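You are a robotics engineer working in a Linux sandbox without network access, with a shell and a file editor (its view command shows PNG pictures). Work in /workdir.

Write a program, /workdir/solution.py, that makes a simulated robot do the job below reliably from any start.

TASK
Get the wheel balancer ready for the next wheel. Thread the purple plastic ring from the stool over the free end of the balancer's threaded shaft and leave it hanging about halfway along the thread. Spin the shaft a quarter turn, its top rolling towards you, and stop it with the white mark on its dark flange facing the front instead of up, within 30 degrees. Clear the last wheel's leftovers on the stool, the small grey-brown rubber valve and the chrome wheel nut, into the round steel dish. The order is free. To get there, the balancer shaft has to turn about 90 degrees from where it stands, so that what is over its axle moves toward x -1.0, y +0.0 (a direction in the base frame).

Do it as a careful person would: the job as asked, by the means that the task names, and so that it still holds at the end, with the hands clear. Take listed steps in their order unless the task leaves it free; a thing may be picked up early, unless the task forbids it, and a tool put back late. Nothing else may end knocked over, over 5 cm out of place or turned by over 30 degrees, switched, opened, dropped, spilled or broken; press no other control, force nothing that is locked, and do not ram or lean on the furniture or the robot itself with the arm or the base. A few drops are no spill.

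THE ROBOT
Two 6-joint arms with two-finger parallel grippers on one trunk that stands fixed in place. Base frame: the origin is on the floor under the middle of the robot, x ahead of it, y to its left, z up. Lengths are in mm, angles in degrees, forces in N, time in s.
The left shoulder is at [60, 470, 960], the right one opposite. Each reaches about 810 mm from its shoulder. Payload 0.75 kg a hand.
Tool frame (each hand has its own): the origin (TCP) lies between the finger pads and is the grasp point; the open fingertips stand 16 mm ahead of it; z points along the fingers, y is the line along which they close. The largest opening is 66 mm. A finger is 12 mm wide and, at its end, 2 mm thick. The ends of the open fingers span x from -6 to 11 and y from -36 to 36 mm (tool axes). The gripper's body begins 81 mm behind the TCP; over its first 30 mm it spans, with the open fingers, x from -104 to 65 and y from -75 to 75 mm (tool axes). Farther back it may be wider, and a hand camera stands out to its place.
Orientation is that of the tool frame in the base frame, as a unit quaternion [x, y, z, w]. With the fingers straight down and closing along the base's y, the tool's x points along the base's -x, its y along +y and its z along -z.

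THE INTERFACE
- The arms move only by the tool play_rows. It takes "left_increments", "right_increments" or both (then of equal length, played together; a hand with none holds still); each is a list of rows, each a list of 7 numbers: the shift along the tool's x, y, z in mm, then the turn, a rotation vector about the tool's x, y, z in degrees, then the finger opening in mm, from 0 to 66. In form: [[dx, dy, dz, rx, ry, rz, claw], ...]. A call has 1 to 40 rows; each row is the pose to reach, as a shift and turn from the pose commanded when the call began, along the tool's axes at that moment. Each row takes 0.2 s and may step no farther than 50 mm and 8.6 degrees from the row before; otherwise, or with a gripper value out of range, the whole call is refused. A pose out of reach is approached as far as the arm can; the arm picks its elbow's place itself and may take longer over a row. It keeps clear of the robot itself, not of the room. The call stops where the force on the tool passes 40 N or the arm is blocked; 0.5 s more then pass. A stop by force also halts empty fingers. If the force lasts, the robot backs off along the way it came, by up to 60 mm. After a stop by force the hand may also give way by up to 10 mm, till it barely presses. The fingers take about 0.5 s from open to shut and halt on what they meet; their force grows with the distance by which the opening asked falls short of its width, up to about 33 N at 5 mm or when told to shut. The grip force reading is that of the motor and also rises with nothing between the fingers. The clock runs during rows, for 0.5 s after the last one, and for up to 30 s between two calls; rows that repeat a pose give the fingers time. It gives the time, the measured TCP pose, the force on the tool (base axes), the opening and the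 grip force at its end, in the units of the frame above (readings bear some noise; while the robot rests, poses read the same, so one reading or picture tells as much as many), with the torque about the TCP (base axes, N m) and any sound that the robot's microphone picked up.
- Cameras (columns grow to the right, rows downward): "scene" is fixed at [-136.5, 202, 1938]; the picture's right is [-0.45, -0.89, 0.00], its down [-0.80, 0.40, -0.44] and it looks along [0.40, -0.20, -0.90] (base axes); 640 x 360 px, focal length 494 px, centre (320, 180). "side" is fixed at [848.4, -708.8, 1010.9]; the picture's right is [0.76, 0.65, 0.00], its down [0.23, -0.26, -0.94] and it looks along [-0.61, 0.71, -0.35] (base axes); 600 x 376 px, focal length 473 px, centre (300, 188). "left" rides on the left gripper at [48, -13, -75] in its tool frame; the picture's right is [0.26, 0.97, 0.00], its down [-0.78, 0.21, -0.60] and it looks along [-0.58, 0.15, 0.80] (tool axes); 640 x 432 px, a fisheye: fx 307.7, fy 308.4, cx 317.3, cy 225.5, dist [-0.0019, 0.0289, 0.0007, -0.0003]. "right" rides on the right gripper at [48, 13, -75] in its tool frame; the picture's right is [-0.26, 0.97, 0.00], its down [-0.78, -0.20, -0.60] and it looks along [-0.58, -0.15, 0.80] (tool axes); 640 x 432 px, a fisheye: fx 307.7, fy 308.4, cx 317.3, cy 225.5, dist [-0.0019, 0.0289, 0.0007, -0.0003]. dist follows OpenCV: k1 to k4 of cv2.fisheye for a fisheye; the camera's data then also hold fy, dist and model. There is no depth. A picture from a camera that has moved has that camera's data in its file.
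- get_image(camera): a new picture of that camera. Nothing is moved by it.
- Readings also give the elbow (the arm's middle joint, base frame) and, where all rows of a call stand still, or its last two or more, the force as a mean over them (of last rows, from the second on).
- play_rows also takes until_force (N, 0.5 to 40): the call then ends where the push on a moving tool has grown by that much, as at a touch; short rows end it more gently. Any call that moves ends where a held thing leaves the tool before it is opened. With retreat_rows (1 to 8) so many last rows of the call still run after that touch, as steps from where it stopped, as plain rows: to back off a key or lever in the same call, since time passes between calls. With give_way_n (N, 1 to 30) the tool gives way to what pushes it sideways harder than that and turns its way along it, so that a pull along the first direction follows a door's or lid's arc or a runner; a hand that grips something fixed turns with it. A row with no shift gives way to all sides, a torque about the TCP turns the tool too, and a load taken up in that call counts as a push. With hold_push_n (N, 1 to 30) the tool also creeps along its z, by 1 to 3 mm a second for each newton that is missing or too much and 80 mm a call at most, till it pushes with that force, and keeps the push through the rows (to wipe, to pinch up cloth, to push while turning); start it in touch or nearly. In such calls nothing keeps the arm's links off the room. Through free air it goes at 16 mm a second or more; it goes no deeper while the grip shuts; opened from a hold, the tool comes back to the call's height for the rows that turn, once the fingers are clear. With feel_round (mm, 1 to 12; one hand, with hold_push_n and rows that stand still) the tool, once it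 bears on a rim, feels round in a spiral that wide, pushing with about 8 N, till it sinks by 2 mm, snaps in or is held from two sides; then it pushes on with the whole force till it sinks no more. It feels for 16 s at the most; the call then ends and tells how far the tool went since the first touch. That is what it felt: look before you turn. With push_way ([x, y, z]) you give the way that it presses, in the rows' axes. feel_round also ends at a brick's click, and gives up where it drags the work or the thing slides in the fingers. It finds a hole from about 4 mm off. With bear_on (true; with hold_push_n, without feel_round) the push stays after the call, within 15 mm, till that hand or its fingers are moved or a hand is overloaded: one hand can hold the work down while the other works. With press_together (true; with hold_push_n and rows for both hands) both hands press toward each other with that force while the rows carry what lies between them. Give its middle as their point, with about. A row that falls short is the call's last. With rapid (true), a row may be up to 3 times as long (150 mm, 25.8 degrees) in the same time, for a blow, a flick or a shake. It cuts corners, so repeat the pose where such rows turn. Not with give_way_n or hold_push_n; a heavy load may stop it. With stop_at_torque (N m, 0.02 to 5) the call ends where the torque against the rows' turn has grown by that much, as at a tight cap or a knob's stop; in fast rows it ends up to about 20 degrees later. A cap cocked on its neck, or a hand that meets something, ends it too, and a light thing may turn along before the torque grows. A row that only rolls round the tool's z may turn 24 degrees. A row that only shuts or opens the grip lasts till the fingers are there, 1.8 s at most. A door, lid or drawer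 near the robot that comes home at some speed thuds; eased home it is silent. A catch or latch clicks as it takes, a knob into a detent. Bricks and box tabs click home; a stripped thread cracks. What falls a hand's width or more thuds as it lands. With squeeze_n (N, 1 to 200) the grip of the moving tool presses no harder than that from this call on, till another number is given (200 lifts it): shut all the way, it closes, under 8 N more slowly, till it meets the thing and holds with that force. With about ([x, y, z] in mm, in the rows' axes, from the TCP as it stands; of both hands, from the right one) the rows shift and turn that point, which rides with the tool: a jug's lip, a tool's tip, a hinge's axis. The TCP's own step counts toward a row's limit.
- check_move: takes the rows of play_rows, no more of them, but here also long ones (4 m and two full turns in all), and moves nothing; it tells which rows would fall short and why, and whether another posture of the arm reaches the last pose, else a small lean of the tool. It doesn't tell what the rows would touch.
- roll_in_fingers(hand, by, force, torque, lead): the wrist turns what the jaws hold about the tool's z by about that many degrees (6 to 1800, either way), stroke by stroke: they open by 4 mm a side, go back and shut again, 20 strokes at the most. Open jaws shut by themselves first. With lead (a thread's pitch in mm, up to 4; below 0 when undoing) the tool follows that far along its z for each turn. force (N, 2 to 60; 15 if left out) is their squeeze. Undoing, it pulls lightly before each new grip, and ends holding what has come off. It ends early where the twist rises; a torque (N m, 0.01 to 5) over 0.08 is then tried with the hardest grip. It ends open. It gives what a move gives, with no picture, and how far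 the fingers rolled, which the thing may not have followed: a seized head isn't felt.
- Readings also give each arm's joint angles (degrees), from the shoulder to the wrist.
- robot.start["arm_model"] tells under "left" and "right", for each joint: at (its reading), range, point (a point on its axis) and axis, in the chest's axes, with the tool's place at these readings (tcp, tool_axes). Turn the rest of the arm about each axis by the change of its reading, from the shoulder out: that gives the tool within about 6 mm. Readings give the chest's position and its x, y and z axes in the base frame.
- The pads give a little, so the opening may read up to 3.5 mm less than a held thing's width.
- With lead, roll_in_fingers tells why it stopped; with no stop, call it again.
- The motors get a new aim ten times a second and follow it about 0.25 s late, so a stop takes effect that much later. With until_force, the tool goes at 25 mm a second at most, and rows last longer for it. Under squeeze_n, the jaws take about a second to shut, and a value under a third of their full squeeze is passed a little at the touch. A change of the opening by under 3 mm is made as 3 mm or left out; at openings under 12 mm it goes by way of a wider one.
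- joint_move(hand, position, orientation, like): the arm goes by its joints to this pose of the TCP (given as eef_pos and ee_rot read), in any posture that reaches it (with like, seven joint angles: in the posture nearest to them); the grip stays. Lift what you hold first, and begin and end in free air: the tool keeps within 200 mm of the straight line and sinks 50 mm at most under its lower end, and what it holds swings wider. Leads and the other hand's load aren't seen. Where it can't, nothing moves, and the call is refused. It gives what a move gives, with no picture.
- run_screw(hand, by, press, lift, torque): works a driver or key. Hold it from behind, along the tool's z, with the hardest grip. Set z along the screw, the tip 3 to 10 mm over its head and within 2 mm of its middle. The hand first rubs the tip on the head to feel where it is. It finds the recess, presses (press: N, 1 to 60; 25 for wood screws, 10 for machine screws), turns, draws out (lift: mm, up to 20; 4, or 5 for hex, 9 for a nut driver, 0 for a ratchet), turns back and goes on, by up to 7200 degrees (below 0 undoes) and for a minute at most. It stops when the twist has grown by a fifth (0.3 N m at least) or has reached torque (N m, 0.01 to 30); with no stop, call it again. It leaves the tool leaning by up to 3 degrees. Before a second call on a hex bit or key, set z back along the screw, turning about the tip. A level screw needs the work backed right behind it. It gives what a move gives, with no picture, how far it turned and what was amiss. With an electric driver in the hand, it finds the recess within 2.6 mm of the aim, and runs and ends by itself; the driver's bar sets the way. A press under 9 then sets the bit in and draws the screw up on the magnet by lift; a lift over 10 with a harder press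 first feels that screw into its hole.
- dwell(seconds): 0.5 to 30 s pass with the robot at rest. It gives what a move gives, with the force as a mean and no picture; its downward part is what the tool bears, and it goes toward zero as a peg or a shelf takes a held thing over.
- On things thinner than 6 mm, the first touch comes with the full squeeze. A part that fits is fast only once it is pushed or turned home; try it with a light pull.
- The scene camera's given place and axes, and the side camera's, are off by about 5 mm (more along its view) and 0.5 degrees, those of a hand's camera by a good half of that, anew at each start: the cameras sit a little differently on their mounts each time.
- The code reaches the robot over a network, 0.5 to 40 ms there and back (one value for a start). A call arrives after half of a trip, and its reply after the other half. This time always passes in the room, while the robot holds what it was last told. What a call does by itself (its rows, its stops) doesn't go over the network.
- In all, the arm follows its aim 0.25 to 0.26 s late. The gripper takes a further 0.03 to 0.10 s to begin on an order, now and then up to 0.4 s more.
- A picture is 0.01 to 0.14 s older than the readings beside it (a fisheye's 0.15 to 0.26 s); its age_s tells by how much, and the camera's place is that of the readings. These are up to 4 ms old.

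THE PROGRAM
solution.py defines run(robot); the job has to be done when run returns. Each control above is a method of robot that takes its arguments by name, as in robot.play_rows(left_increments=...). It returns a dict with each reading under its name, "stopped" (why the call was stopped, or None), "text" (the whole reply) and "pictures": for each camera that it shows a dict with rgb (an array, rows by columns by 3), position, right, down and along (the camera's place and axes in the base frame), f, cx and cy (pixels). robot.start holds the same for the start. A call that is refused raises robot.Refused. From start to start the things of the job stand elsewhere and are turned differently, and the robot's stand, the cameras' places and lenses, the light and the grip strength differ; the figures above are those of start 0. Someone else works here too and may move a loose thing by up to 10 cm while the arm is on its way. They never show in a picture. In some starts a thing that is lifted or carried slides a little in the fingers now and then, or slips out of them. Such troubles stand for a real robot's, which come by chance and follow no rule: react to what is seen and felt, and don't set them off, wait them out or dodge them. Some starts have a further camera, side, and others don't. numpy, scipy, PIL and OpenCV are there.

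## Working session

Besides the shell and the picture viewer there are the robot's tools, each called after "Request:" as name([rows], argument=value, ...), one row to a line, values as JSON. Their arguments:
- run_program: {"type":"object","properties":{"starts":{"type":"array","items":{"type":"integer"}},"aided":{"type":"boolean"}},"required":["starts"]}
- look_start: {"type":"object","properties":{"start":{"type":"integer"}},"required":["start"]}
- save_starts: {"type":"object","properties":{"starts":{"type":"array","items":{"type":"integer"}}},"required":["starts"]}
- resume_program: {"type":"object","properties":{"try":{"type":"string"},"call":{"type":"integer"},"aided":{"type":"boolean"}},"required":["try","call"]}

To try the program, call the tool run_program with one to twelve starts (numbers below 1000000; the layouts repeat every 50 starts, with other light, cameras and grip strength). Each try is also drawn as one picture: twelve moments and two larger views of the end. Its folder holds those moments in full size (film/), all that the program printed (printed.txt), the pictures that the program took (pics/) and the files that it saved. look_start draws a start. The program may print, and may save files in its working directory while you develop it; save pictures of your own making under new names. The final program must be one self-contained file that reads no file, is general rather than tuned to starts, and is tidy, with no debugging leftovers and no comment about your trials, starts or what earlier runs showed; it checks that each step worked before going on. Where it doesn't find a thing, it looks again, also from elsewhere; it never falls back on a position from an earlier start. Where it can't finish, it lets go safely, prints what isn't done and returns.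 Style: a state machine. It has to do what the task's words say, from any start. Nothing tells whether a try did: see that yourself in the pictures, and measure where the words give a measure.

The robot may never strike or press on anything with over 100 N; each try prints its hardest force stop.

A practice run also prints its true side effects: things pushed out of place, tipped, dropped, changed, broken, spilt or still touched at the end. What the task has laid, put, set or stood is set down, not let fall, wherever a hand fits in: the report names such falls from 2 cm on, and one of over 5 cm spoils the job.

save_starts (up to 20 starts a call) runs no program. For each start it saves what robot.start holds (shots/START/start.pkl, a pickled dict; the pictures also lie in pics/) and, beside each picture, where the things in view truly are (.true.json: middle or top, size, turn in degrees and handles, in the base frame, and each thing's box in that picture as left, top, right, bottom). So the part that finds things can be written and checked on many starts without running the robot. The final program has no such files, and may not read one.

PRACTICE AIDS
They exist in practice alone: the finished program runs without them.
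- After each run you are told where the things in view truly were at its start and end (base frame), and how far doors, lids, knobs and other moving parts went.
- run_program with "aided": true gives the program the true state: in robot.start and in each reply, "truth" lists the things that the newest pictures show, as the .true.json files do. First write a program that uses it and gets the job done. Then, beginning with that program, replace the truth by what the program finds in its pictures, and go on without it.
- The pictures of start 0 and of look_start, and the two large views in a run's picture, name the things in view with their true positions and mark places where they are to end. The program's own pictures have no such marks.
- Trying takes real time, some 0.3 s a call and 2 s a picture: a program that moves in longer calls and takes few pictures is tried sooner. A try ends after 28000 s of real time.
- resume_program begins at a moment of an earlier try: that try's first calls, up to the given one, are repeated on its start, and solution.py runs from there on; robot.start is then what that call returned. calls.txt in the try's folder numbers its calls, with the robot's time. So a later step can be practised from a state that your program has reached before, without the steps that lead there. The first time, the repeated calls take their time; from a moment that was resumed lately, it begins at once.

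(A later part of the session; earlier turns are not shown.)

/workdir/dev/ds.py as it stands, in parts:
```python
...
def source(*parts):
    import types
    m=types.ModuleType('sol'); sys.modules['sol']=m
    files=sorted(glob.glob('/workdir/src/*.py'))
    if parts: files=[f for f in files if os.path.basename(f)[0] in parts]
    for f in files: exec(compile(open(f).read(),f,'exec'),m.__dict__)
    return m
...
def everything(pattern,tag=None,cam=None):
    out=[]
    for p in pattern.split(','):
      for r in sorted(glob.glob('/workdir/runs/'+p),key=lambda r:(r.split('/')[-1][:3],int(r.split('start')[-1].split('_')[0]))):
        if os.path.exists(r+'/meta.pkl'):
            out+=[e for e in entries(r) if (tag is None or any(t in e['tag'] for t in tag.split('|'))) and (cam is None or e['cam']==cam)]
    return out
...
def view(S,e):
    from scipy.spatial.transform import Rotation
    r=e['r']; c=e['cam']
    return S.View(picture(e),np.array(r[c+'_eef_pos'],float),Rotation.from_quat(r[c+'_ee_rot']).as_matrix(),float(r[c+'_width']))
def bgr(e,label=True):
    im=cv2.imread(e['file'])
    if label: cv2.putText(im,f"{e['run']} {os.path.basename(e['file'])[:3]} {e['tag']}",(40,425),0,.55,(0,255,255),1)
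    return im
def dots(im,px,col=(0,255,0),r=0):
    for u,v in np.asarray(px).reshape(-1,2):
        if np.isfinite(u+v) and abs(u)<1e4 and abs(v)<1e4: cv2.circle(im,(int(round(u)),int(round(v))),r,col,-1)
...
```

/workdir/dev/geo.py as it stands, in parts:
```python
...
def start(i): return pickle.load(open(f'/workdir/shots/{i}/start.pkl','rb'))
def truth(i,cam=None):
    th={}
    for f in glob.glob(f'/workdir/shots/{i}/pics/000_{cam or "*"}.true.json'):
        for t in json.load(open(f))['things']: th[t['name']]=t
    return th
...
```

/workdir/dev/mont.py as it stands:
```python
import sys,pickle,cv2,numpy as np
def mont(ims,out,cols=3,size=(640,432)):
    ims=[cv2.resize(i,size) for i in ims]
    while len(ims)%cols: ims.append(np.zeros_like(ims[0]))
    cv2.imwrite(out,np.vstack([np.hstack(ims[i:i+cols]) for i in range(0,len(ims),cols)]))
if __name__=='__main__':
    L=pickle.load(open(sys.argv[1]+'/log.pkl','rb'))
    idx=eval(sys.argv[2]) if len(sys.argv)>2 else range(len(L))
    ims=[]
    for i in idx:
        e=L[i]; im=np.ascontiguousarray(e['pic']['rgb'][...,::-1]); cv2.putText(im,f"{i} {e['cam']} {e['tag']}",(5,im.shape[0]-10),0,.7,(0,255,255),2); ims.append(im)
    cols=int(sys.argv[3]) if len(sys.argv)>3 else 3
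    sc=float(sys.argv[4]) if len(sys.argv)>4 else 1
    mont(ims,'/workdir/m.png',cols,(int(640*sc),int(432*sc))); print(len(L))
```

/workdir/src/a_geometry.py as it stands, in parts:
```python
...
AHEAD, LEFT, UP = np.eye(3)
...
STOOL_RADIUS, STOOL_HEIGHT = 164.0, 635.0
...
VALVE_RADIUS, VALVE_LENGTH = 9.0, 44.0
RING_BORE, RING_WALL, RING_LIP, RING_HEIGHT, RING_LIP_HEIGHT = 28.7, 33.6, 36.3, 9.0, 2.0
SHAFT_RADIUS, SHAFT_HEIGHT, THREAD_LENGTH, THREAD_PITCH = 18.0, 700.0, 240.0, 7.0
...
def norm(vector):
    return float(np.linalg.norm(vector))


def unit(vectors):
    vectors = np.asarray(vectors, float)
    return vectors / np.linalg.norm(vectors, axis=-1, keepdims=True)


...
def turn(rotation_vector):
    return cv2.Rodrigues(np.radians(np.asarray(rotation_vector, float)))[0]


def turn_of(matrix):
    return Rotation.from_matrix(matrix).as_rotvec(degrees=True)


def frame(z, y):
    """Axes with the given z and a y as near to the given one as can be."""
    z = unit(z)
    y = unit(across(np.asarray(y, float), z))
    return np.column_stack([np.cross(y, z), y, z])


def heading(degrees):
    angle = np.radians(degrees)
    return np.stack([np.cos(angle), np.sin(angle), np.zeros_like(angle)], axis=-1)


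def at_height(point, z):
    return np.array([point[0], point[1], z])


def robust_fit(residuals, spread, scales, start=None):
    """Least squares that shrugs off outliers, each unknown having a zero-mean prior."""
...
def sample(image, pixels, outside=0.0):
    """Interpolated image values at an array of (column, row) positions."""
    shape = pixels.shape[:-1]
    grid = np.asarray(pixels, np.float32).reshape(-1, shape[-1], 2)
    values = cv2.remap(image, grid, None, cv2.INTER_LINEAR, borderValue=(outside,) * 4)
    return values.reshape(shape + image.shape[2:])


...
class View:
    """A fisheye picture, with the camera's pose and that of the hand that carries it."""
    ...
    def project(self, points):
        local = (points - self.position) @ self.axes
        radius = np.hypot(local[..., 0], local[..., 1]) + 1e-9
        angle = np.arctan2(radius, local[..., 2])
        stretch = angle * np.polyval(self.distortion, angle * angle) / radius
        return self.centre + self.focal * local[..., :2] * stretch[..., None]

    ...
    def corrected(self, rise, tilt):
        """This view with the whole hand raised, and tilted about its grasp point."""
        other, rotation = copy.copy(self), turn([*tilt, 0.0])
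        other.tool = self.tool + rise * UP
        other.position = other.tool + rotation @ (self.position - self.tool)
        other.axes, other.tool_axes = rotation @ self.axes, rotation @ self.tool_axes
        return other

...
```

View /workdir/m.png

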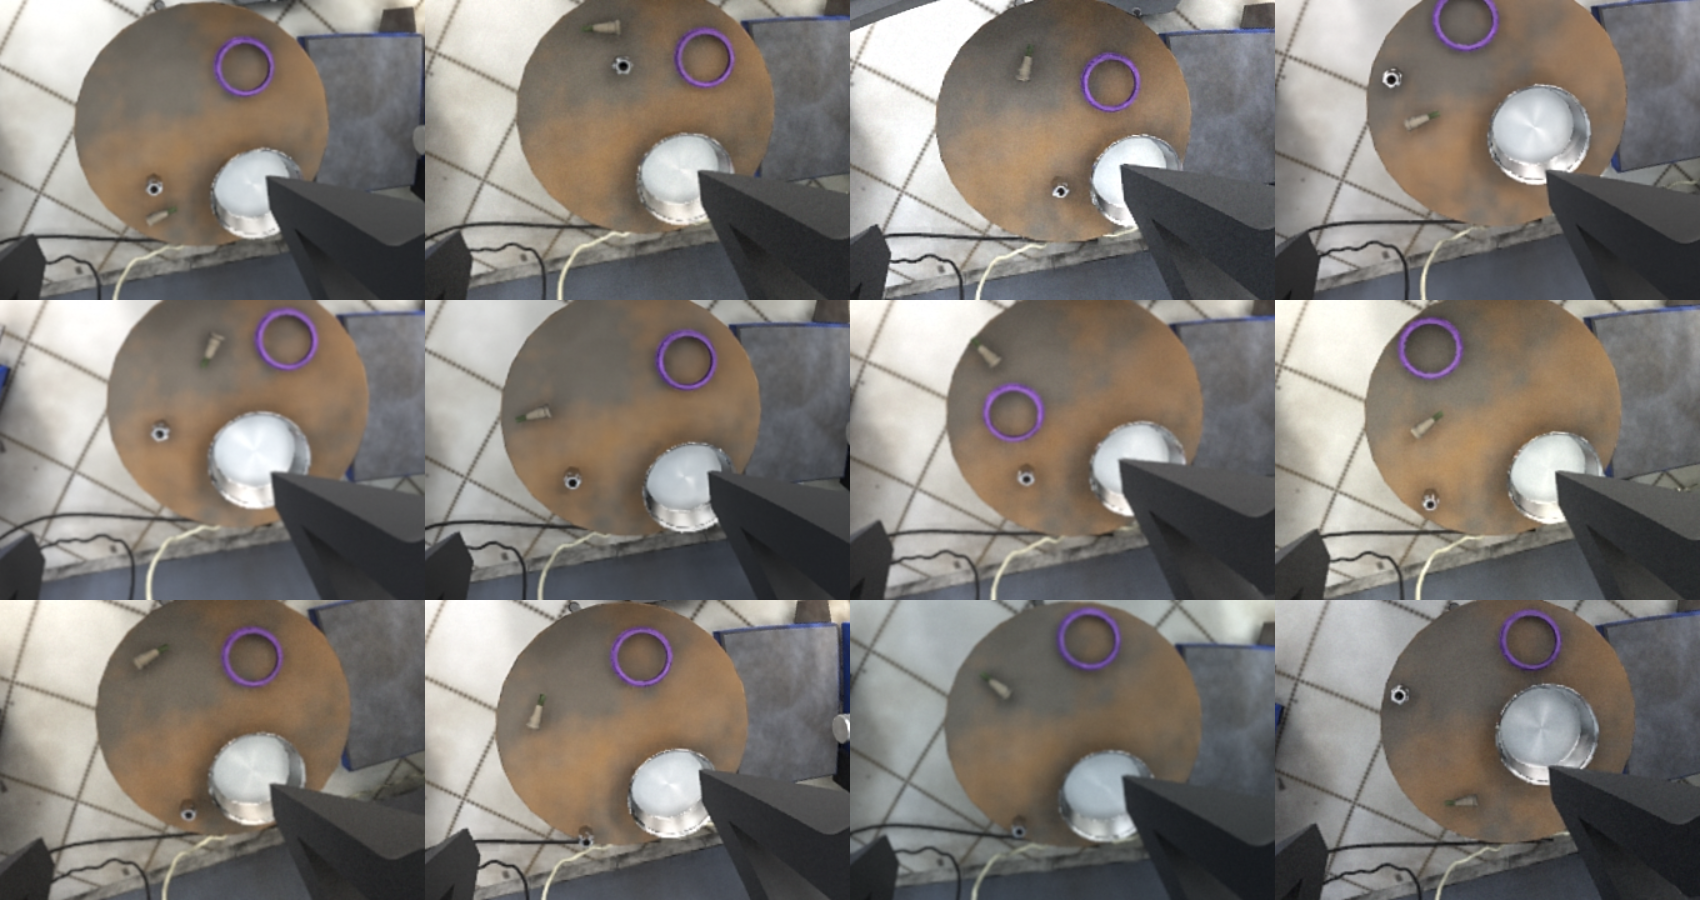

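```bash
cd /workdir; cat > src/c_stool.py <<'EOF'
# ---------------------------------------------------------------- seeing the stool

def blur(image, sigma):
    return cv2.GaussianBlur(image, (0, 0), sigma)


def disc(radius, half=None):
    """A soft-edged round stencil, its radius in pixels."""
    half = int(radius) + 1 if half is None else half
    distance = np.hypot(*np.mgrid[-half:half + 1, -half:half + 1])
    return np.clip(radius - distance + 0.5, 0, 1).astype(np.float32)


def correlate(image, stencil):
    return cv2.filter2D(np.asarray(image, np.float32), -1, stencil, borderType=cv2.BORDER_CONSTANT)


def peak(scores):
    return np.unravel_index(np.argmax(scores), scores.shape)


class Plan:
    """A view redrawn as if seen from straight above, true to scale at one height."""

    def __init__(self, view, centre, half, step):
        offsets = np.arange(-half, half + step / 2, step)
        self.points = centre + offsets[:, None, None] * AHEAD + offsets[None, :, None] * LEFT
        self.pixels, self.step = view.project(self.points), step
        self.rgb = sample(view.rgb, self.pixels)
        self.seen = sample(view.clear(), self.pixels) > 0.99

    def distance(self, point):
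        return np.linalg.norm((self.points - point)[..., :2], axis=-1)


def spot_stool(view):
    """Roughly where the warm-coloured round seat is, or None."""
    plan = Plan(view, np.array([430.0, -260.0, STOOL_HEIGHT]), 440, 5)
    red, _, blue = np.moveaxis(plan.rgb, -1, 0)
    warmth = (red - blue) / (red + blue + 20)
    warmth -= np.clip(np.median(warmth[plan.seen]), -0.04, 0.04)
    warm = np.clip((warmth - 0.06) / 0.06, -1, 1) * plan.seen
    seat, around = disc(STOOL_RADIUS / 5, 44), disc(43, 44)
    scores = (correlate(warm + 0.5 * plan.seen, seat) - correlate(warm + plan.seen, around - seat)) / seat.sum()
    scores[plan.distance(plan.points.mean((0, 1))) > 280] = 0
    return plan.points[peak(scores)] if scores.max() > 0.15 else None


def first_edges(view, pixels, normals, reach):
    """Going outward along each normal, the first sharp edge after a smooth stretch."""
    offsets = np.arange(-reach - 6, reach + 1.0)
    lines = pixels[:, None] + offsets[:, None] * normals[:, None]
    colours = sample(np.log(blur(view.rgb, 1.0) + 20), lines)
    steps = np.linalg.norm(np.gradient(colours, axis=1), axis=-1)
    roughness = np.maximum.accumulate(steps, axis=1)[:, :-5]
    scores = (np.minimum(steps[:, 5:], 0.12) + 0.1 * steps[:, 5:]) / (roughness + 0.03)
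    best = 5 + np.clip(np.argmax(scores, axis=1), 0, scores.shape[1] - 4)
    rows = np.arange(len(pixels))[:, None]
    window = best[:, None] + np.arange(-3, 4)
    weights = steps[rows, window] ** 3 + 1e-12
    found = (offsets[window] * weights).sum(axis=1) / weights.sum(axis=1)
    clear = sample(view.clear(4), lines)[rows, window].min(axis=1) > 0.99
    return pixels + found[:, None] * normals, clear & (scores.max(axis=1) > 0.5)


def outline(view, points):
    """The pixels of a closed level outline that runs anticlockwise, and their outward normals."""
    pixels = view.project(points)
    tangents = unit(np.roll(pixels, -1, axis=0) - np.roll(pixels, 1, axis=0))
    return pixels, np.column_stack([-tangents[:, 1], tangents[:, 0]])


def fit_stool(view, centre):
    """The seat's centre, and how much higher and more tilted the hand is than it reads; or None."""
    rim = centre + STOOL_RADIUS * heading(np.arange(0, 360, 1.5))

    def seen_rim(x):
        return outline(view.corrected(x[2], x[3:]), rim + [x[0], x[1], 0])

    x, support = np.zeros(5), 0
    for reach, scales in ((45, (10, 4)), (16, (3, 1.5)), (6, (1.0,)), (4, (0.7,))):
        pixels, normals = seen_rim(x)
        edges, usable = first_edges(view, pixels, normals, reach)
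        if usable.sum() < 30:
            return None

        def misses(x):
            return np.sum((seen_rim(x)[0] - edges) * normals, axis=1)[usable]

        x = robust_fit(misses, [60, 60, 4, 3, 3], scales, x)
        support = np.mean(np.abs(misses(x)) < 1.3) * usable.mean()
    return (centre + [x[0], x[1], 0], x[2], x[3:], support) if support > 0.2 else None


EOF
cat > dev/t_stool.py <<'EOF'
from ds import *
import geo,time
from scipy.spatial.transform import Rotation
S=source()
def startview(i,c='right'):
    r=geo.start(i); return S.View(r['pictures'][c],np.array(r[c+'_eef_pos'],float),Rotation.from_quat(r[c+'_ee_rot']).as_matrix(),float(r[c+'_width']))
if __name__=='__main__':
  for i in range(50):
    v=startview(i); T=geo.truth(i); X,P,_=T['balancer shaft']['pivot']; st=np.array([X-20,P-560,635.])
    c=S.spot_stool(v); t=time.time()
    f=S.fit_stool(v,c) if c is not None else None
    print(i,'coarse',None if c is None else (c-st)[:2],'fit',None if f is None else ((f[0]-st)[:2],round(f[1],1),f[2],round(f[3],2)))
EOF
python3 dev/t_stool.py | sed 's/array//g; s/np.float64//g' | paste - - | cut -c1-200
```

```text
0 coarse [  0. -15.] fit (([13.7,  6. ]), (-2.2), ([ 2.8, -1.9]), (0.57))	1 coarse [  45. -120.] fit None
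2 coarse [120. -70.] fit (([132.3,  59.8]), (2.6), ([16.8, -4.8]), (0.22))	3 coarse [-15.  10.] fit (([-22.1,  18.2]), (1.3), ([ 1.3, -0.1]), (0.57))
4 coarse [35. 25.] fit (([-13.4,  22.1]), (-2.9), ([-1.5, -0.4]), (0.59))	5 coarse [15. -5.] fit (([0. , 1.5]), (-4.6), ([ 0.7, -1.6]), (0.44))
6 coarse [ 0. 10.] fit (([-38.4,  59.1]), (-1.6), ([10. ,  6.4]), (0.33))	7 coarse [  90. -110.] fit None
8 coarse [15.  5.] fit (([82.1, 58.1]), (-4.6), ([  9.1, -16.1]), (0.28))	9 coarse [ 20. -25.] fit (([-1.7,  6.6]), (5.2), ([4. , 0.3]), (0.52))
10 coarse [5. 5.] fit (([-3.4, -2.7]), (1.4), ([-1.7,  1.4]), (0.52))	11 coarse [10. 10.] fit (([-67.5, 110. ]), (-10.9), ([17.8, 12.4]), (0.36))
12 coarse [15.  0.] fit (([ 1.9, 10.3]), (2.2), ([1.8, 2.5]), (0.74))	13 coarse [ 15. -40.] fit (([-1.2, 40.6]), (-6.2), ([11.,  2.]), (0.44))
14 coarse [15.  0.] fit (([9.2, 9.4]), (-3.4), ([ 1.8, -0.1]), (0.47))	15 coarse [ 65. -10.] fit (([-36.2,  29.9]), (0.6), ([4.5, 5.8]), (0.6))
16 coarse [  5. -15.] fit (([-1.2, 17.8]), (5.7), ([4.6, 1. ]), (0.59))	17 coarse [ 20. -15.] fit (([-7.7,  8.4]), (-1.9), ([3.3, 3.9]), (0.54))
18 coarse [ -5. -30.] fit (([4.9, 2.9]), (-2.6), ([ 4.3, -1.5]), (0.53))	19 coarse [30.  5.] fit (([-7.4, 20.1]), (-0.6), ([ 2.7, -1.2]), (0.5))
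20 coarse [  0. -25.] fit (([8.7, 4.3]), (-0.3), ([ 3.9, -1.5]), (0.39))	21 coarse [20.  0.] fit (([-17.2,  27.6]), (-5.6), ([4.2, 5.6]), (0.5))
22 coarse [ 15. -20.] fit None	23 coarse [ 10. -35.] fit (([-5.4, -4. ]), (3.7), ([4.7, 1.5]), (0.6))
24 coarse [  90. -135.] fit None	25 coarse [10. -5.] fit (([-10.6,   8.9]), (-2.9), ([ 1.8, -0.1]), (0.5))
26 coarse [0. 5.] fit (([-28.8,  36.8]), (-7.6), ([4.3, 3.5]), (0.5))	27 coarse [10. -5.] fit (([ 2.9, -0.7]), (6.5), ([0.8, 1.1]), (0.57))
28 coarse [10. 15.] fit (([ 4.6, 24.9]), (-1.5), ([1.5, 1. ]), (0.62))	29 coarse [ 0. 15.] fit (([-1.6,  3.1]), (-2.5), ([-2.2, -0.1]), (0.53))
30 coarse [-5.  0.] fit (([0.2, 9.7]), (4.7), ([ 1.1, -0.8]), (0.68))	31 coarse [ 10. -15.] fit (([-35. ,  40.5]), (-8.7), ([8.8, 6.7]), (0.42))
32 coarse [10. 10.] fit (([-3.8,  5.4]), (-8.8), ([0.2, 0.5]), (0.45))	33 coarse [ 125. -140.] fit None
34 coarse [-5. 10.] fit (([34.3, 25.8]), (-7.1), ([ 2.2, -6.8]), (0.3))	35 coarse [ 10. -30.] fit (([-32. ,   5.6]), (1.5), ([4.8, 4.7]), (0.54))
36 coarse [ 75. -10.] fit (([-12.7,  13.7]), (0.8), ([3.2, 2.5]), (0.53))	37 coarse [10. 15.] fit (([-60. ,  91.2]), (-1.3), ([14.1, 11. ]), (0.35))
38 coarse [ 15. -10.] fit (([-3.2, 18.5]), (-3.9), ([3.5, 1.9]), (0.56))	39 coarse [25. 10.] fit (([-33.3,  47.6]), (-1.9), ([5.7, 2.9]), (0.51))
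40 coarse [ 110. -105.] fit (([ 39.7, 108.6]), (-1.6), ([25.6,  5.7]), (0.22))	41 coarse [-25.  -5.] fit (([-7.6, 28.7]), (6.5), ([ 4.8, -2. ]), (0.58))
42 coarse [-5. -5.] fit (([-9.2,  3.9]), (-4.4), ([ 1.3, -0.2]), (0.52))	43 coarse [  0. -10.] fit (([-67.3,  63.9]), (-7.7), ([14.6, 10.9]), (0.35))
44 coarse [ 45. -15.] fit (([ 8.5, 19. ]), (-2.8), ([ 4., -1.]), (0.44))	45 coarse [35.  0.] fit (([-14.1,  11.7]), (-7.1), ([1.2, 1.8]), (0.4))
46 coarse [ 15. -15.] fit (([ 7.1, 17.6]), (-2.3), ([4.8, 0.7]), (0.57))	47 coarse [25. -5.] fit (([ 9. , 11.7]), (-3.8), ([2.2, 1.1]), (0.52))
48 coarse [-15. -10.] fit (([-8.8, 13.9]), (-2.9), ([ 3.6, -1.3]), (0.48))	49 coarse [-10.  10.] fit (([ 3.5, 27.5]), (2.0), ([ 2.7, -1.7]), (0.6))
```

```bash
cd /workdir; cat > src/d_ring.py <<'EOF'
# ---------------------------------------------------------------- seeing the ring

@dataclass
class Ring:
    centre: np.ndarray
    normal: np.ndarray  # Points away from the face that has the lip.
    quality: float


def purple_region(view):
    """Where the picture is purple, and the border of that region to a part of a pixel."""
    red, green, blue = np.moveaxis(blur(view.rgb, 0.9), -1, 0)
    level = np.minimum(1.6 * (red - green), blue - green) / (red + green + blue + 20) - 0.1
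    labels, count = ndimage.label(level > 0)
    sizes = np.bincount(labels[level > 0.04], minlength=count + 1)
    region = np.isin(labels, np.flatnonzero(sizes >= max(25, 0.05 * sizes.max())))
    rows, columns = np.nonzero(region & ~ndimage.binary_erosion(region, border_value=1))
    slope = np.stack(np.gradient(level)[::-1], axis=-1)[rows, columns]
    shift = slope * (level[rows, columns] / (np.sum(slope * slope, axis=1) + 1e-9))[:, None]
    return region, np.column_stack([columns, rows]) - np.clip(shift, -1, 1)


def thinned(items, count):
    return items[np.linspace(0, len(items) - 1, min(count, len(items))).astype(int)]


def ring_gaps(rays, centre, normal):
    """By how much rays from the origin miss the ring; below zero where they hit it."""
    def to_box(radius, height, outer, top):
        a = np.maximum(RING_BORE - radius, radius - outer)
        b = np.maximum(-height, height - top)
        return np.hypot(np.maximum(a, 0), np.maximum(b, 0)) + np.minimum(np.maximum(a, b), 0)

    def gaps(depths):
        offsets = rays[:, None] * depths[..., None] - centre
        height = offsets @ normal
        radius = np.sqrt(np.abs(np.einsum("ijk,ijk->ij", offsets, offsets) - height * height))
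        height += RING_HEIGHT / 2
        return np.minimum(to_box(radius, height, RING_WALL, RING_HEIGHT),
                          to_box(radius, height, RING_LIP, RING_LIP_HEIGHT))

    depths = (rays @ centre)[:, None] + np.arange(-38, 39, 2.0)
    nearest = np.take_along_axis(depths, gaps(depths).argmin(axis=1)[:, None], axis=1)
    return gaps(nearest + np.linspace(-2, 2, 21)).min(axis=1)


def find_ring(view, normal, slant, expected=None):
    """The ring's pose, given its normal to within about `slant` degrees; or None."""
    region, border = purple_region(view)
    clear = view.clear(5)
    border = thinned(border[sample(clear, border[None])[0] > 0.99], 260) if len(border) else border
    if len(border) < 40:
        return None
    body = thinned(np.argwhere(region)[:, ::-1].astype(float), 150)
    to_region = ndimage.distance_transform_edt(~region).astype(np.float32) * clear
    rays, focal = view.rays(border), view.focal[0]
    basis = frame(normal, np.eye(3)[np.argmin(np.abs(normal))])
    circle = (RING_BORE + RING_WALL) / 2 * heading(np.arange(0, 360, 3.0))

    def fitted(seed):
        def pose(x):
            return seed + x[:3], basis @ turn([x[3], x[4], 0])

        def rough_misses(x):
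            centre, axes = pose(x)
            pixels = view.project(centre + circle @ axes.T)
            to_circle = np.linalg.norm(body[:, None] - pixels, axis=-1).min(axis=1)
            thickness = 3.0 * focal / norm(centre - view.position)
            return np.r_[np.maximum(to_circle - thickness, 0), sample(to_region, pixels[None, ::2])[0]]

        def fine_misses(x):
            centre, axes = pose(x)
            offset = centre - view.position
            return ring_gaps(rays, offset, axes[:, 2]) * focal / norm(offset) - x[5]

        x = robust_fit(rough_misses, [100, 100, 100, slant / 3, slant / 3], (20, 5))
        x = robust_fit(fine_misses, [100, 100, 100, slant / 3, slant / 3, 0.4], (2.5, 0.8), np.r_[x, 0])
        centre, axes = pose(x)
        pixels = view.project(centre + circle @ axes.T)[None]
        covered = np.mean((sample(to_region, pixels) < 2)[sample(clear, pixels) > 0.5].tolist() or [0])
        return Ring(centre, axes[:, 2], np.mean(np.abs(fine_misses(x)) < 1.2) * np.sqrt(covered))

    likeness = rays @ rays.T
    ends = rays[list(peak(-likeness))]
    seeds = [view.position + unit(ends.sum(axis=0)) * 2 * RING_LIP / norm(ends[0] - ends[1])]
    ring = max(map(fitted, seeds + ([] if expected is None else [expected])), key=lambda r: r.quality)
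    return ring if ring.quality > 0.45 else None


EOF
cat > dev/t_ring.py <<'EOF'
from ds import *
import time
S=source()
for e in everything('008*,009*','overview|ring'):
    v=view(S,e); T=e['truth']; c=np.array(T['purple hub ring']['centre'])+[0,0,-.5]; t=time.time()
    r=S.find_ring(v,S.UP,4)
    X,P,_=T['balancer shaft']['pivot']; st=np.array([X-20,P-560,635.])
    if r is None: print(e['run'],e['tag'],None); continue
    tilt=S.turn_of(S.frame(r.normal,S.LEFT).T)[:2]
    # tilt implied by the true place
    rise=-(r.centre-c)[2]
    f=S.fit_stool(v,st+(r.centre-c)*[1,1,0])
    print(e['run'][4:],e['tag'][-4:],'err',r.centre-c,'tilt',tilt,'q %.2f'%r.quality,'dist err %.1f'%(S.norm(r.centre-v.position)-S.norm(c-v.position)),'| stool',None if f is None else (f[0]-st)[:2],None if f is None else np.r_[f[1],f[2],f[3]*10],'%.1fs'%(time.time()-t))
EOF
python3 dev/t_ring.py
```

```text
start0 view err [  3.6 -16.1   2.2] tilt [ 0.2 -0.8] q 1.00 dist err -5.0 | stool [ 6.3 -2.4] [ 1.4  2.2 -0.7  7.3] 0.3s
start0 high err [ 2.2 -5.3  1.6] tilt [ 0.4 -0.5] q 0.99 dist err -1.8 | stool [6.3 0.1] [ 3.9  2.7 -2.   3.7] 0.2s
start0  low err [ 1.7 -4.   0.2] tilt [ 0.3 -0.5] q 0.98 dist err -0.5 | stool [13.  11.3] [ 5.5  6.1 -5.7  2.1] 0.2s
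start1 view err [-11.2   5.8  11.4] tilt [-1.2 -1.4] q 1.00 dist err -10.9 | stool [-1.3  8.8] [-1.1  0.  -1.5  6.8] 0.3s
start1 high err [ 0.2 -3.2  5. ] tilt [-0.1 -0.7] q 1.00 dist err -5.6 | stool [-3.  -2.5] [3.4 0.4 0.  2.7] 0.3s
start1  low err [ 1.7 -4.2  3.7] tilt [-0.1 -0.8] q 0.97 dist err -4.7 | stool None None 0.3s
start2 view err [ 3.6 -3.1  9.4] tilt [0.1 0.1] q 1.00 dist err -9.0 | stool [-4.9 14.1] [-1.4  2.2  1.2  7. ] 0.2s
start2 high err [5.3 1.3 4.8] tilt [-0.2  0. ] q 0.96 dist err -6.1 | stool [-1.9  7.2] [4.4 1.5 1.6 2.2] 0.2s
start2  low err [4.9 1.  4.2] tilt [-0.6  0.2] q 0.87 dist err -5.6 | stool None None 0.3s
start3 view err [-22.5   6.   13.8] tilt [ 0.2 -0.4] q 1.00 dist err -13.5 | stool [-50.4 196.7] [ 2.6 26.2  3.7  3.5] 0.2s
start3 high err [-4.2 -1.8  4.9] tilt [-2.4 -1.8] q 0.98 dist err -5.2 | stool None None 0.3s
start3  low err [-1.4 -3.5  4. ] tilt [-2.1 -2.1] q 0.96 dist err -3.0 | stool None None 0.3s
start4 view err [-19.1  28.9  21.7] tilt [-2.6 -1.3] q 1.00 dist err -14.9 | stool [-15.2  19.8] [-2.3 -2.1 -0.8  6.2] 0.3s
start4 high err [-2.3  2.9  8.7] tilt [-1.6 -0.5] q 0.97 dist err -8.2 | stool [-5.9 -5.1] [-0.5 -2.5 -0.5  3.8] 0.3s
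start4  low err [-0.1 -1.   6.7] tilt [-1.4 -0.7] q 0.91 dist err -6.5 | stool [-4.  -6.5] [-0.4 -2.  -0.3  2.1] 0.2s
start5 view err [-9.9 -7.6  9.5] tilt [ 0.3 -1.2] q 1.00 dist err -12.2 | stool [-11.   -3.5] [-0.6  0.8 -0.5  6.7] 0.2s
start5 high err [-2.2 -4.9  7.4] tilt [-0.2 -2.3] q 0.98 dist err -7.8 | stool [-2.7 -5.7] [-2.5  1.3 -1.8  4.3] 0.3s
start5  low err [-0.6 -4.1  6.2] tilt [ 0.2 -2.2] q 0.97 dist err -6.0 | stool [-2.6 -6.1] [-2.4  1.3 -1.8  3.6] 0.2s
start6 view err [-8.3 11.2  4.9] tilt [-0.7 -1.8] q 1.00 dist err -7.1 | stool [-7.9 21.5] [-1.5  1.1 -0.1  6.5] 0.3s
start6 high err [ 1.3 -3.2  4. ] tilt [-0.5 -0.2] q 0.96 dist err -4.9 | stool [2.5 4.2] [-0.5  2.7 -0.1  3.2] 0.2s
start6  low err [ 1.4 -5.   3.1] tilt [-0.3 -0.2] q 0.95 dist err -5.1 | stool [6.5 4.3] [-1.2  5.3 -1.9  2.2] 0.2s
start7 view err [-9.6  0.5  8.2] tilt [-0.  -0.1] q 1.00 dist err -8.6 | stool [-4.3 14.7] [-0.9  1.3 -1.1  6.2] 0.3s
start7 high err [-3.5 -2.9  4.5] tilt [-0.1 -1.7] q 0.96 dist err -5.4 | stool [-2.5 -0.8] [ 1.7 -0.5 -1.1  4.5] 0.3s
start7  low err [-2.  -3.1  3.3] tilt [ 0.6 -0.5] q 0.95 dist err -4.3 | stool [-2.1 -0.3] [ 1.7 -0.2 -0.8  3.2] 0.2s
start8 view err [-15.8   1.3   5. ] tilt [-0.5 -0.9] q 1.00 dist err -6.5 | stool [ 4.1 16.1] [ 1.4  0.4 -1.9  6.3] 0.2s
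start8 high err [-0.6 -1.6  2.1] tilt [ 0.  -1.2] q 1.00 dist err -1.6 | stool [-0.1 10.2] [6.7 1.4 1.  2.5] 0.3s
start8  low err [ 0.3 -1.2  1.8] tilt [-0.  -0.4] q 0.97 dist err -1.5 | stool None None 0.3s
start9 view err [  1.4 -21.7  -0.6] tilt [ 0.9 -0.4] q 1.00 dist err -2.5 | stool [5.7 1.8] [ 3.9  3.3 -0.6  7.2] 0.3s
start9 high err [-0.3 -7.  -0.1] tilt [ 0.2 -0.3] q 0.98 dist err 0.4 | stool [ 2.2 -2.5] [ 4.3  1.9 -0.6  4.5] 0.2s
start9  low err [-0.8 -5.1 -0.9] tilt [ 0.4 -0.9] q 0.97 dist err 1.0 | stool [ 1.3 -1.7] [ 4.   1.8 -0.6  3.2] 0.3s
009_start10 overview None
start10 high err [3.3 1.8 6.1] tilt [-2.5 -0.9] q 0.97 dist err -4.7 | stool [  5.7 -12.5] [-1.8 -1.7 -3.1  3.9] 0.3s
start10  low err [3.4 0.1 5.4] tilt [-2.  -0.9] q 0.88 dist err -3.5 | stool [  1.7 -13.2] [-1.6 -1.7 -1.2  3.5] 0.3s
start11 view err [-0.9 12.1 10.6] tilt [-0.7  0.7] q 1.00 dist err -7.9 | stool [ 12.6 203.3] [-3.7 26.  -0.9  4. ] 0.2s
start11 high err [-3.5  5.9  2.1] tilt [-2.2  0.4] q 0.94 dist err -1.9 | stool [10.4 12.3] [ 0.8 -1.1 -5.3  2.9] 0.2s
start11  low err [-3.8  4.9  2. ] tilt [-1.4  0.7] q 0.93 dist err -2.1 | stool [ 4.1 12.2] [ 2.8 -0.8 -2.4  3.2] 0.3s
009_start12 overview None
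start12 high err [2.7 1.6 0.9] tilt [-0.2  0.4] q 0.97 dist err 0.1 | stool [-0.2  6. ] [4.4 0.2 2.4 4.2] 0.2s
start12  low err [-0.5  1.8 -0.3] tilt [-0.6  0.1] q 0.94 dist err 0.3 | stool [-0.2  6.9] [3.2 0.2 2.  2.2] 0.3s
009_start13 overview None
start13 high err [ 6.   2.5 -2.4] tilt [-0.1  0.8] q 0.79 dist err 1.9 | stool None None 0.2s
start13  low err [ 2.7  5.7 -3.7] tilt [-0.1  0.6] q 0.82 dist err 4.5 | stool None None 0.3s
```

```bash
cd /workdir; python3 - <<'EOF'
import sys; sys.path.insert(0,'dev')
from ds import *
e=everything('009_start2')[-1]
for k,t in e['truth'].items(): print(k,{a:b for a,b in t.items() if a!='name'})
EOF
```

```text
purple hub ring {'centre': [299.0, -239.0, 640.0], 'size': [71.0, 62.0, 9.0], 'yaw': -82.0, 'tilt': 0, 'foot_top_z': [635.0, 644.0]}
balancer shaft thread {'top': [370.0, 90.0, 718.0], 'size': [20.0, 240.0], 'yaw': 0.0}
balancer shaft {'centre': [370.0, 234.0, 700.0], 'moves': 'turns', 'axis': [0.0, -1.0, 0.0], 'pivot': [370.0, 260.0, 700.0], 'now': 0.0, 'shut_open': [0.0, 360.0]}
perished snap-in valve {'centre': [257.0, -333.0, 644.0], 'size': [18.0, 44.0, 18.0], 'yaw': -116.0, 'tilt': 0, 'foot_top_z': [635.0, 653.0]}
top dish {'top': [415.0, -231.0, 649.0], 'size': [74.0, 74.0], 'yaw': -92.0}
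chrome wheel nut {'centre': [418.0, -325.0, 650.0], 'size': [22.0, 19.0, 30.0], 'yaw': 94.0, 'tilt': 0, 'foot_top_z': [635.0, 665.0]}
steel parts dish {'centre': [415.0, -231.0, 660.0], 'size': [120.0, 117.0, 50.0], 'yaw': -92.0, 'tilt': 0, 'foot_top_z': [635.0, 685.0]}
balancer hood {'centre': [666.0, 201.0, 844.0], 'handles': [[404.0, 150.0, 1185.0]], 'moves': 'turns', 'axis': [0.0, 1.0, 0.0], 'pivot': [370.0, 360.0, 700.0], 'now': 72.0, 'shut_open': [0.0, 72.0]}
workshop stool {'centre': [350.0, -300.0, 318.0], 'size': [444.0, 444.0, 635.0], 'yaw': -90.0, 'tilt': 0, 'foot_top_z': [0.0, 635.0]}
distance gauge arm {'centre': [408.0, 542.0, 802.0], 'handles': [[408.0, 448.0, 812.0]], 'moves': 'slides', 'axis': [0.0, -1.0, 0.0], 'now': -0.0, 'shut_open': [0.0, 190.0]}
```

```bash
cd /workdir; sed -i 's/= 28.7, 33.6, 36.3, 9.0, 2.0/= 29.25, 34.25, 37.0, 9.0, 2.0/' src/a_geometry.py
python3 - <<'EOF'
s=open('src/c_stool.py').read()
i=s.index('def fit_stool')
s=s[:i]+'''def fit_stool(view, centre):
    """The seat's centre, and how much higher and more tilted the hand is than it reads; or None."""
    rim = centre + STOOL_RADIUS * heading(np.arange(0, 360, 1.5))

    def seen_rim(x):
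        return outline(view.corrected(x[2], x[3:]), rim + [x[0], x[1], 0])

    x, support = np.zeros(5), 0
    for reach, scales, tilt in ((45, (10, 4), 0.1), (20, (4, 2), 0.3), (8, (1.5,), 0.6), (4, (0.8,), 0.8)):
        pixels, normals = seen_rim(x)
        edges, usable = first_edges(view, pixels, normals, reach)
        if usable.sum() < 25:
            return None

        def misses(x):
            return np.sum((seen_rim(x)[0] - edges) * normals, axis=1)[usable]

        x = robust_fit(misses, [30, 30, 2, tilt, tilt], scales, x)
        support = np.mean(np.abs(misses(x)) < 1.3) * usable.mean()
    return (centre + [x[0], x[1], 0], x[2], x[3:], support) if support > 0.1 else None


'''
open('src/c_stool.py','w').write(s)
EOF
cat > dev/t_stool2.py <<'EOF'
from ds import *
S=source()
E=everything('008*,009*',cam='right'); ims=[]
for run in dict.fromkeys(e['run'] for e in E):
    out=[]; c0=None
    for e in [e for e in E if e['run']==run]:
        v=view(S,e); T=e['truth']; X,P,_=T['balancer shaft']['pivot']; st=np.array([X-20,P-560,635.])
        if 'ring' in e['tag']:
            r=S.find_ring(v,S.UP,4); out.append('RING %.1f'%(639.5-r.centre[2]))
        f=S.fit_stool(v,st)
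        out.append('--' if f is None else '%.1f(%d,%d|%d)'%(f[1],*f[2].round(),f[3]*10))
        if (f is None or f[3]<0.2) and len(ims)<12:
            im=bgr(e); rim=st+164*S.heading(np.arange(0,360,1.5))
            px,n=S.outline(v,rim); dots(im,px,(255,0,0)); ed,u=S.first_edges(v,px,n,45); dots(im,ed[u],(0,0,255),1)
            if f is not None: dots(im,v.corrected(f[1],f[2]).project(rim-st+f[0]))
            ims.append(im)
    print(run[4:],' '.join(out))
mont(ims,'m.png',4,(448,302))
EOF
python3 dev/t_stool2.py
```

```text
start0 3.9(1,0|7) 1.3(1,0|3) 0.5(0,0|2) 1.0(0,0|3) 0.4(0,0|2) RING 1.7 4.1(2,-1|3) RING 2.0 3.2(1,0|2) --
start1 1.0(0,0|6) -- 1.0(0,0|5) 0.7(0,0|2) RING -1.7 2.6(0,0|2) RING -1.6 1.4(0,0|1) 1.6(1,3|2)
start2 -0.2(0,0|7) -0.4(0,0|2) 1.2(1,0|2) -0.6(0,1|2) -1.3(0,1|2) RING -1.6 1.8(0,0|2) RING -1.5 1.6(0,0|1) 3.9(0,2|1)
start3 1.1(1,0|6) 1.3(-1,0|2) 2.4(0,-1|2) 0.3(-1,-1|4) -0.2(0,-1|3) RING -1.8 -- RING -1.9 0.7(0,-1|1) 0.6(0,0|2)
start4 -4.0(0,1|5) -0.9(0,2|3) 0.2(-3,1|4) 1.1(-2,0|2) 2.8(0,0|2) RING -5.6 1.0(-2,0|3) RING -4.7 1.6(-1,0|2) -3.4(-2,1|2)
start5 0.3(1,0|6) -3.8(1,0|2) -2.6(0,0|1) -0.4(0,0|3) -0.2(0,0|2) RING -4.1 -2.3(1,-2|4) RING -4.1 -2.3(1,-2|3) 1.8(0,0|1)
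start6 0.6(0,0|6) 2.0(-1,0|4) 2.2(-1,1|4) 2.5(-1,1|3) -0.1(0,0|2) RING -0.9 0.4(2,0|3) RING -1.0 1.0(0,0|2) 4.0(-1,2|1)
start7 1.6(1,0|6) -0.4(0,-1|2) 1.1(0,0|1) 2.8(0,0|2) -- RING -1.2 1.4(0,-1|4) RING -1.1 1.7(0,-1|3) 4.3(3,3|2)
start8 3.4(1,0|6) 3.3(0,0|3) 2.9(0,0|3) 2.4(0,-1|1) 1.0(0,0|1) RING 1.0 3.8(0,0|2) RING 0.3 2.5(0,0|1) 2.5(1,0|2)
start9 6.3(2,0|7) 3.2(2,1|1) 4.5(1,0|1) 2.4(0,0|2) 2.6(0,0|1) RING 3.4 4.4(2,0|4) RING 3.1 4.2(2,-1|3) 3.6(0,1|2)
start10 -1.4(0,1|6) -2.0(2,1|2) -2.3(3,2|2) 0.6(1,-1|3) 0.5(1,-1|3) RING -2.9 -0.1(-1,0|4) RING -3.4 -1.1(-1,0|3) --
start11 -0.6(0,1|6) 0.8(-1,0|3) 0.6(-1,3|3) 2.8(0,2|1) RING 1.2 3.5(-1,1|3) RING 0.7 3.5(-1,-2|3) 6.3(0,0|3)
start12 1.5(2,2|7) 3.2(1,1|1) 2.2(1,1|2) 2.6(1,2|3) 0.2(0,2|2) RING 2.3 3.7(0,2|4) RING 2.3 1.6(1,2|2) --
start13 3.6(3,2|8) 3.1(3,0|2) 4.4(3,0|1) 7.0(1,1|3) 6.7(1,0|2) RING 5.4 8.3(0,-2|1) RING 5.8 4.3(0,-1|1) 1.9(0,0|2)
```

View /workdir/m.png

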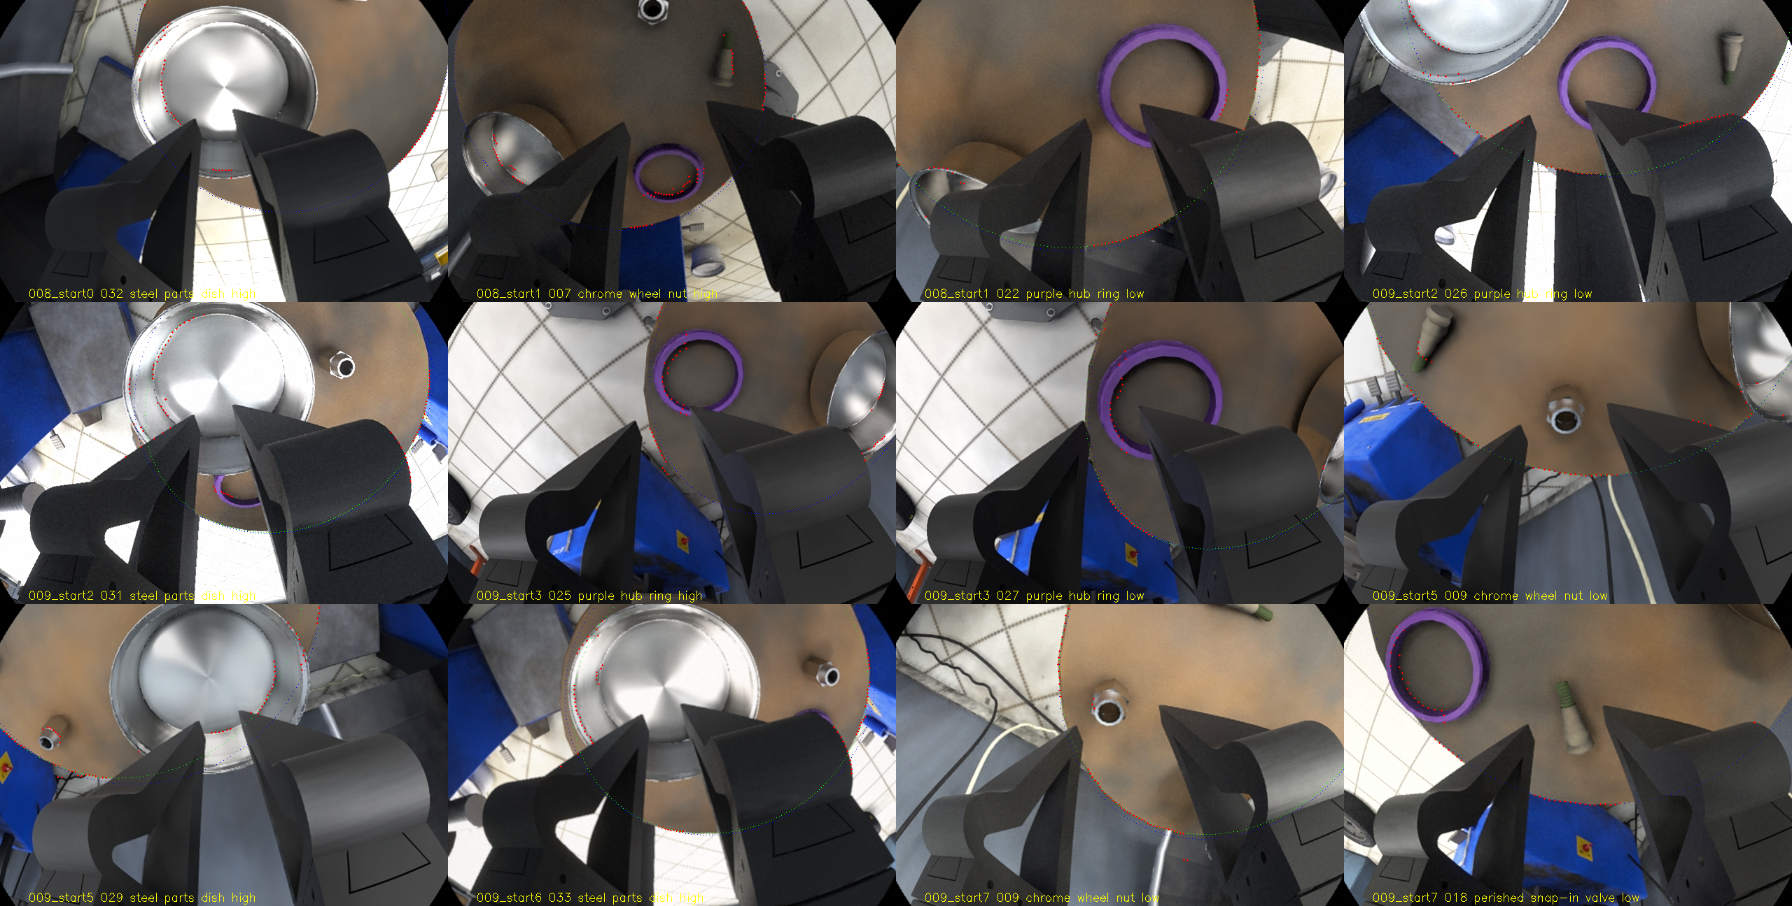

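```bash
cd /workdir; cat > dev/t_crop.py <<'EOF'
from ds import *
S=source()
ims=[]
for name,z,tag in (('perished snap-in valve',643,'valve low'),('chrome wheel nut',665,'nut low')):
  for e in everything('008*,009*',tag)[:12]:
    v=view(S,e); t=e['truth'][name]; c=S.at_height(t['centre'],z)
    o=np.arange(-35,35,.25); a=S.heading(t['yaw']+90.); b=np.cross(S.UP,a)
    P=c+o[:,None,None]*a+o[None,:,None]*b
    im=S.sample(v.rgb,v.project(P))[...,::-1].astype(np.uint8).copy()
    for k in range(20,280,40): im[k,:6]=255; im[:6,k]=255
    ims.append(im)
mont(ims,'m.png',6,(280,280))
EOF
python3 dev/t_crop.py
```

```text
(no output)
```

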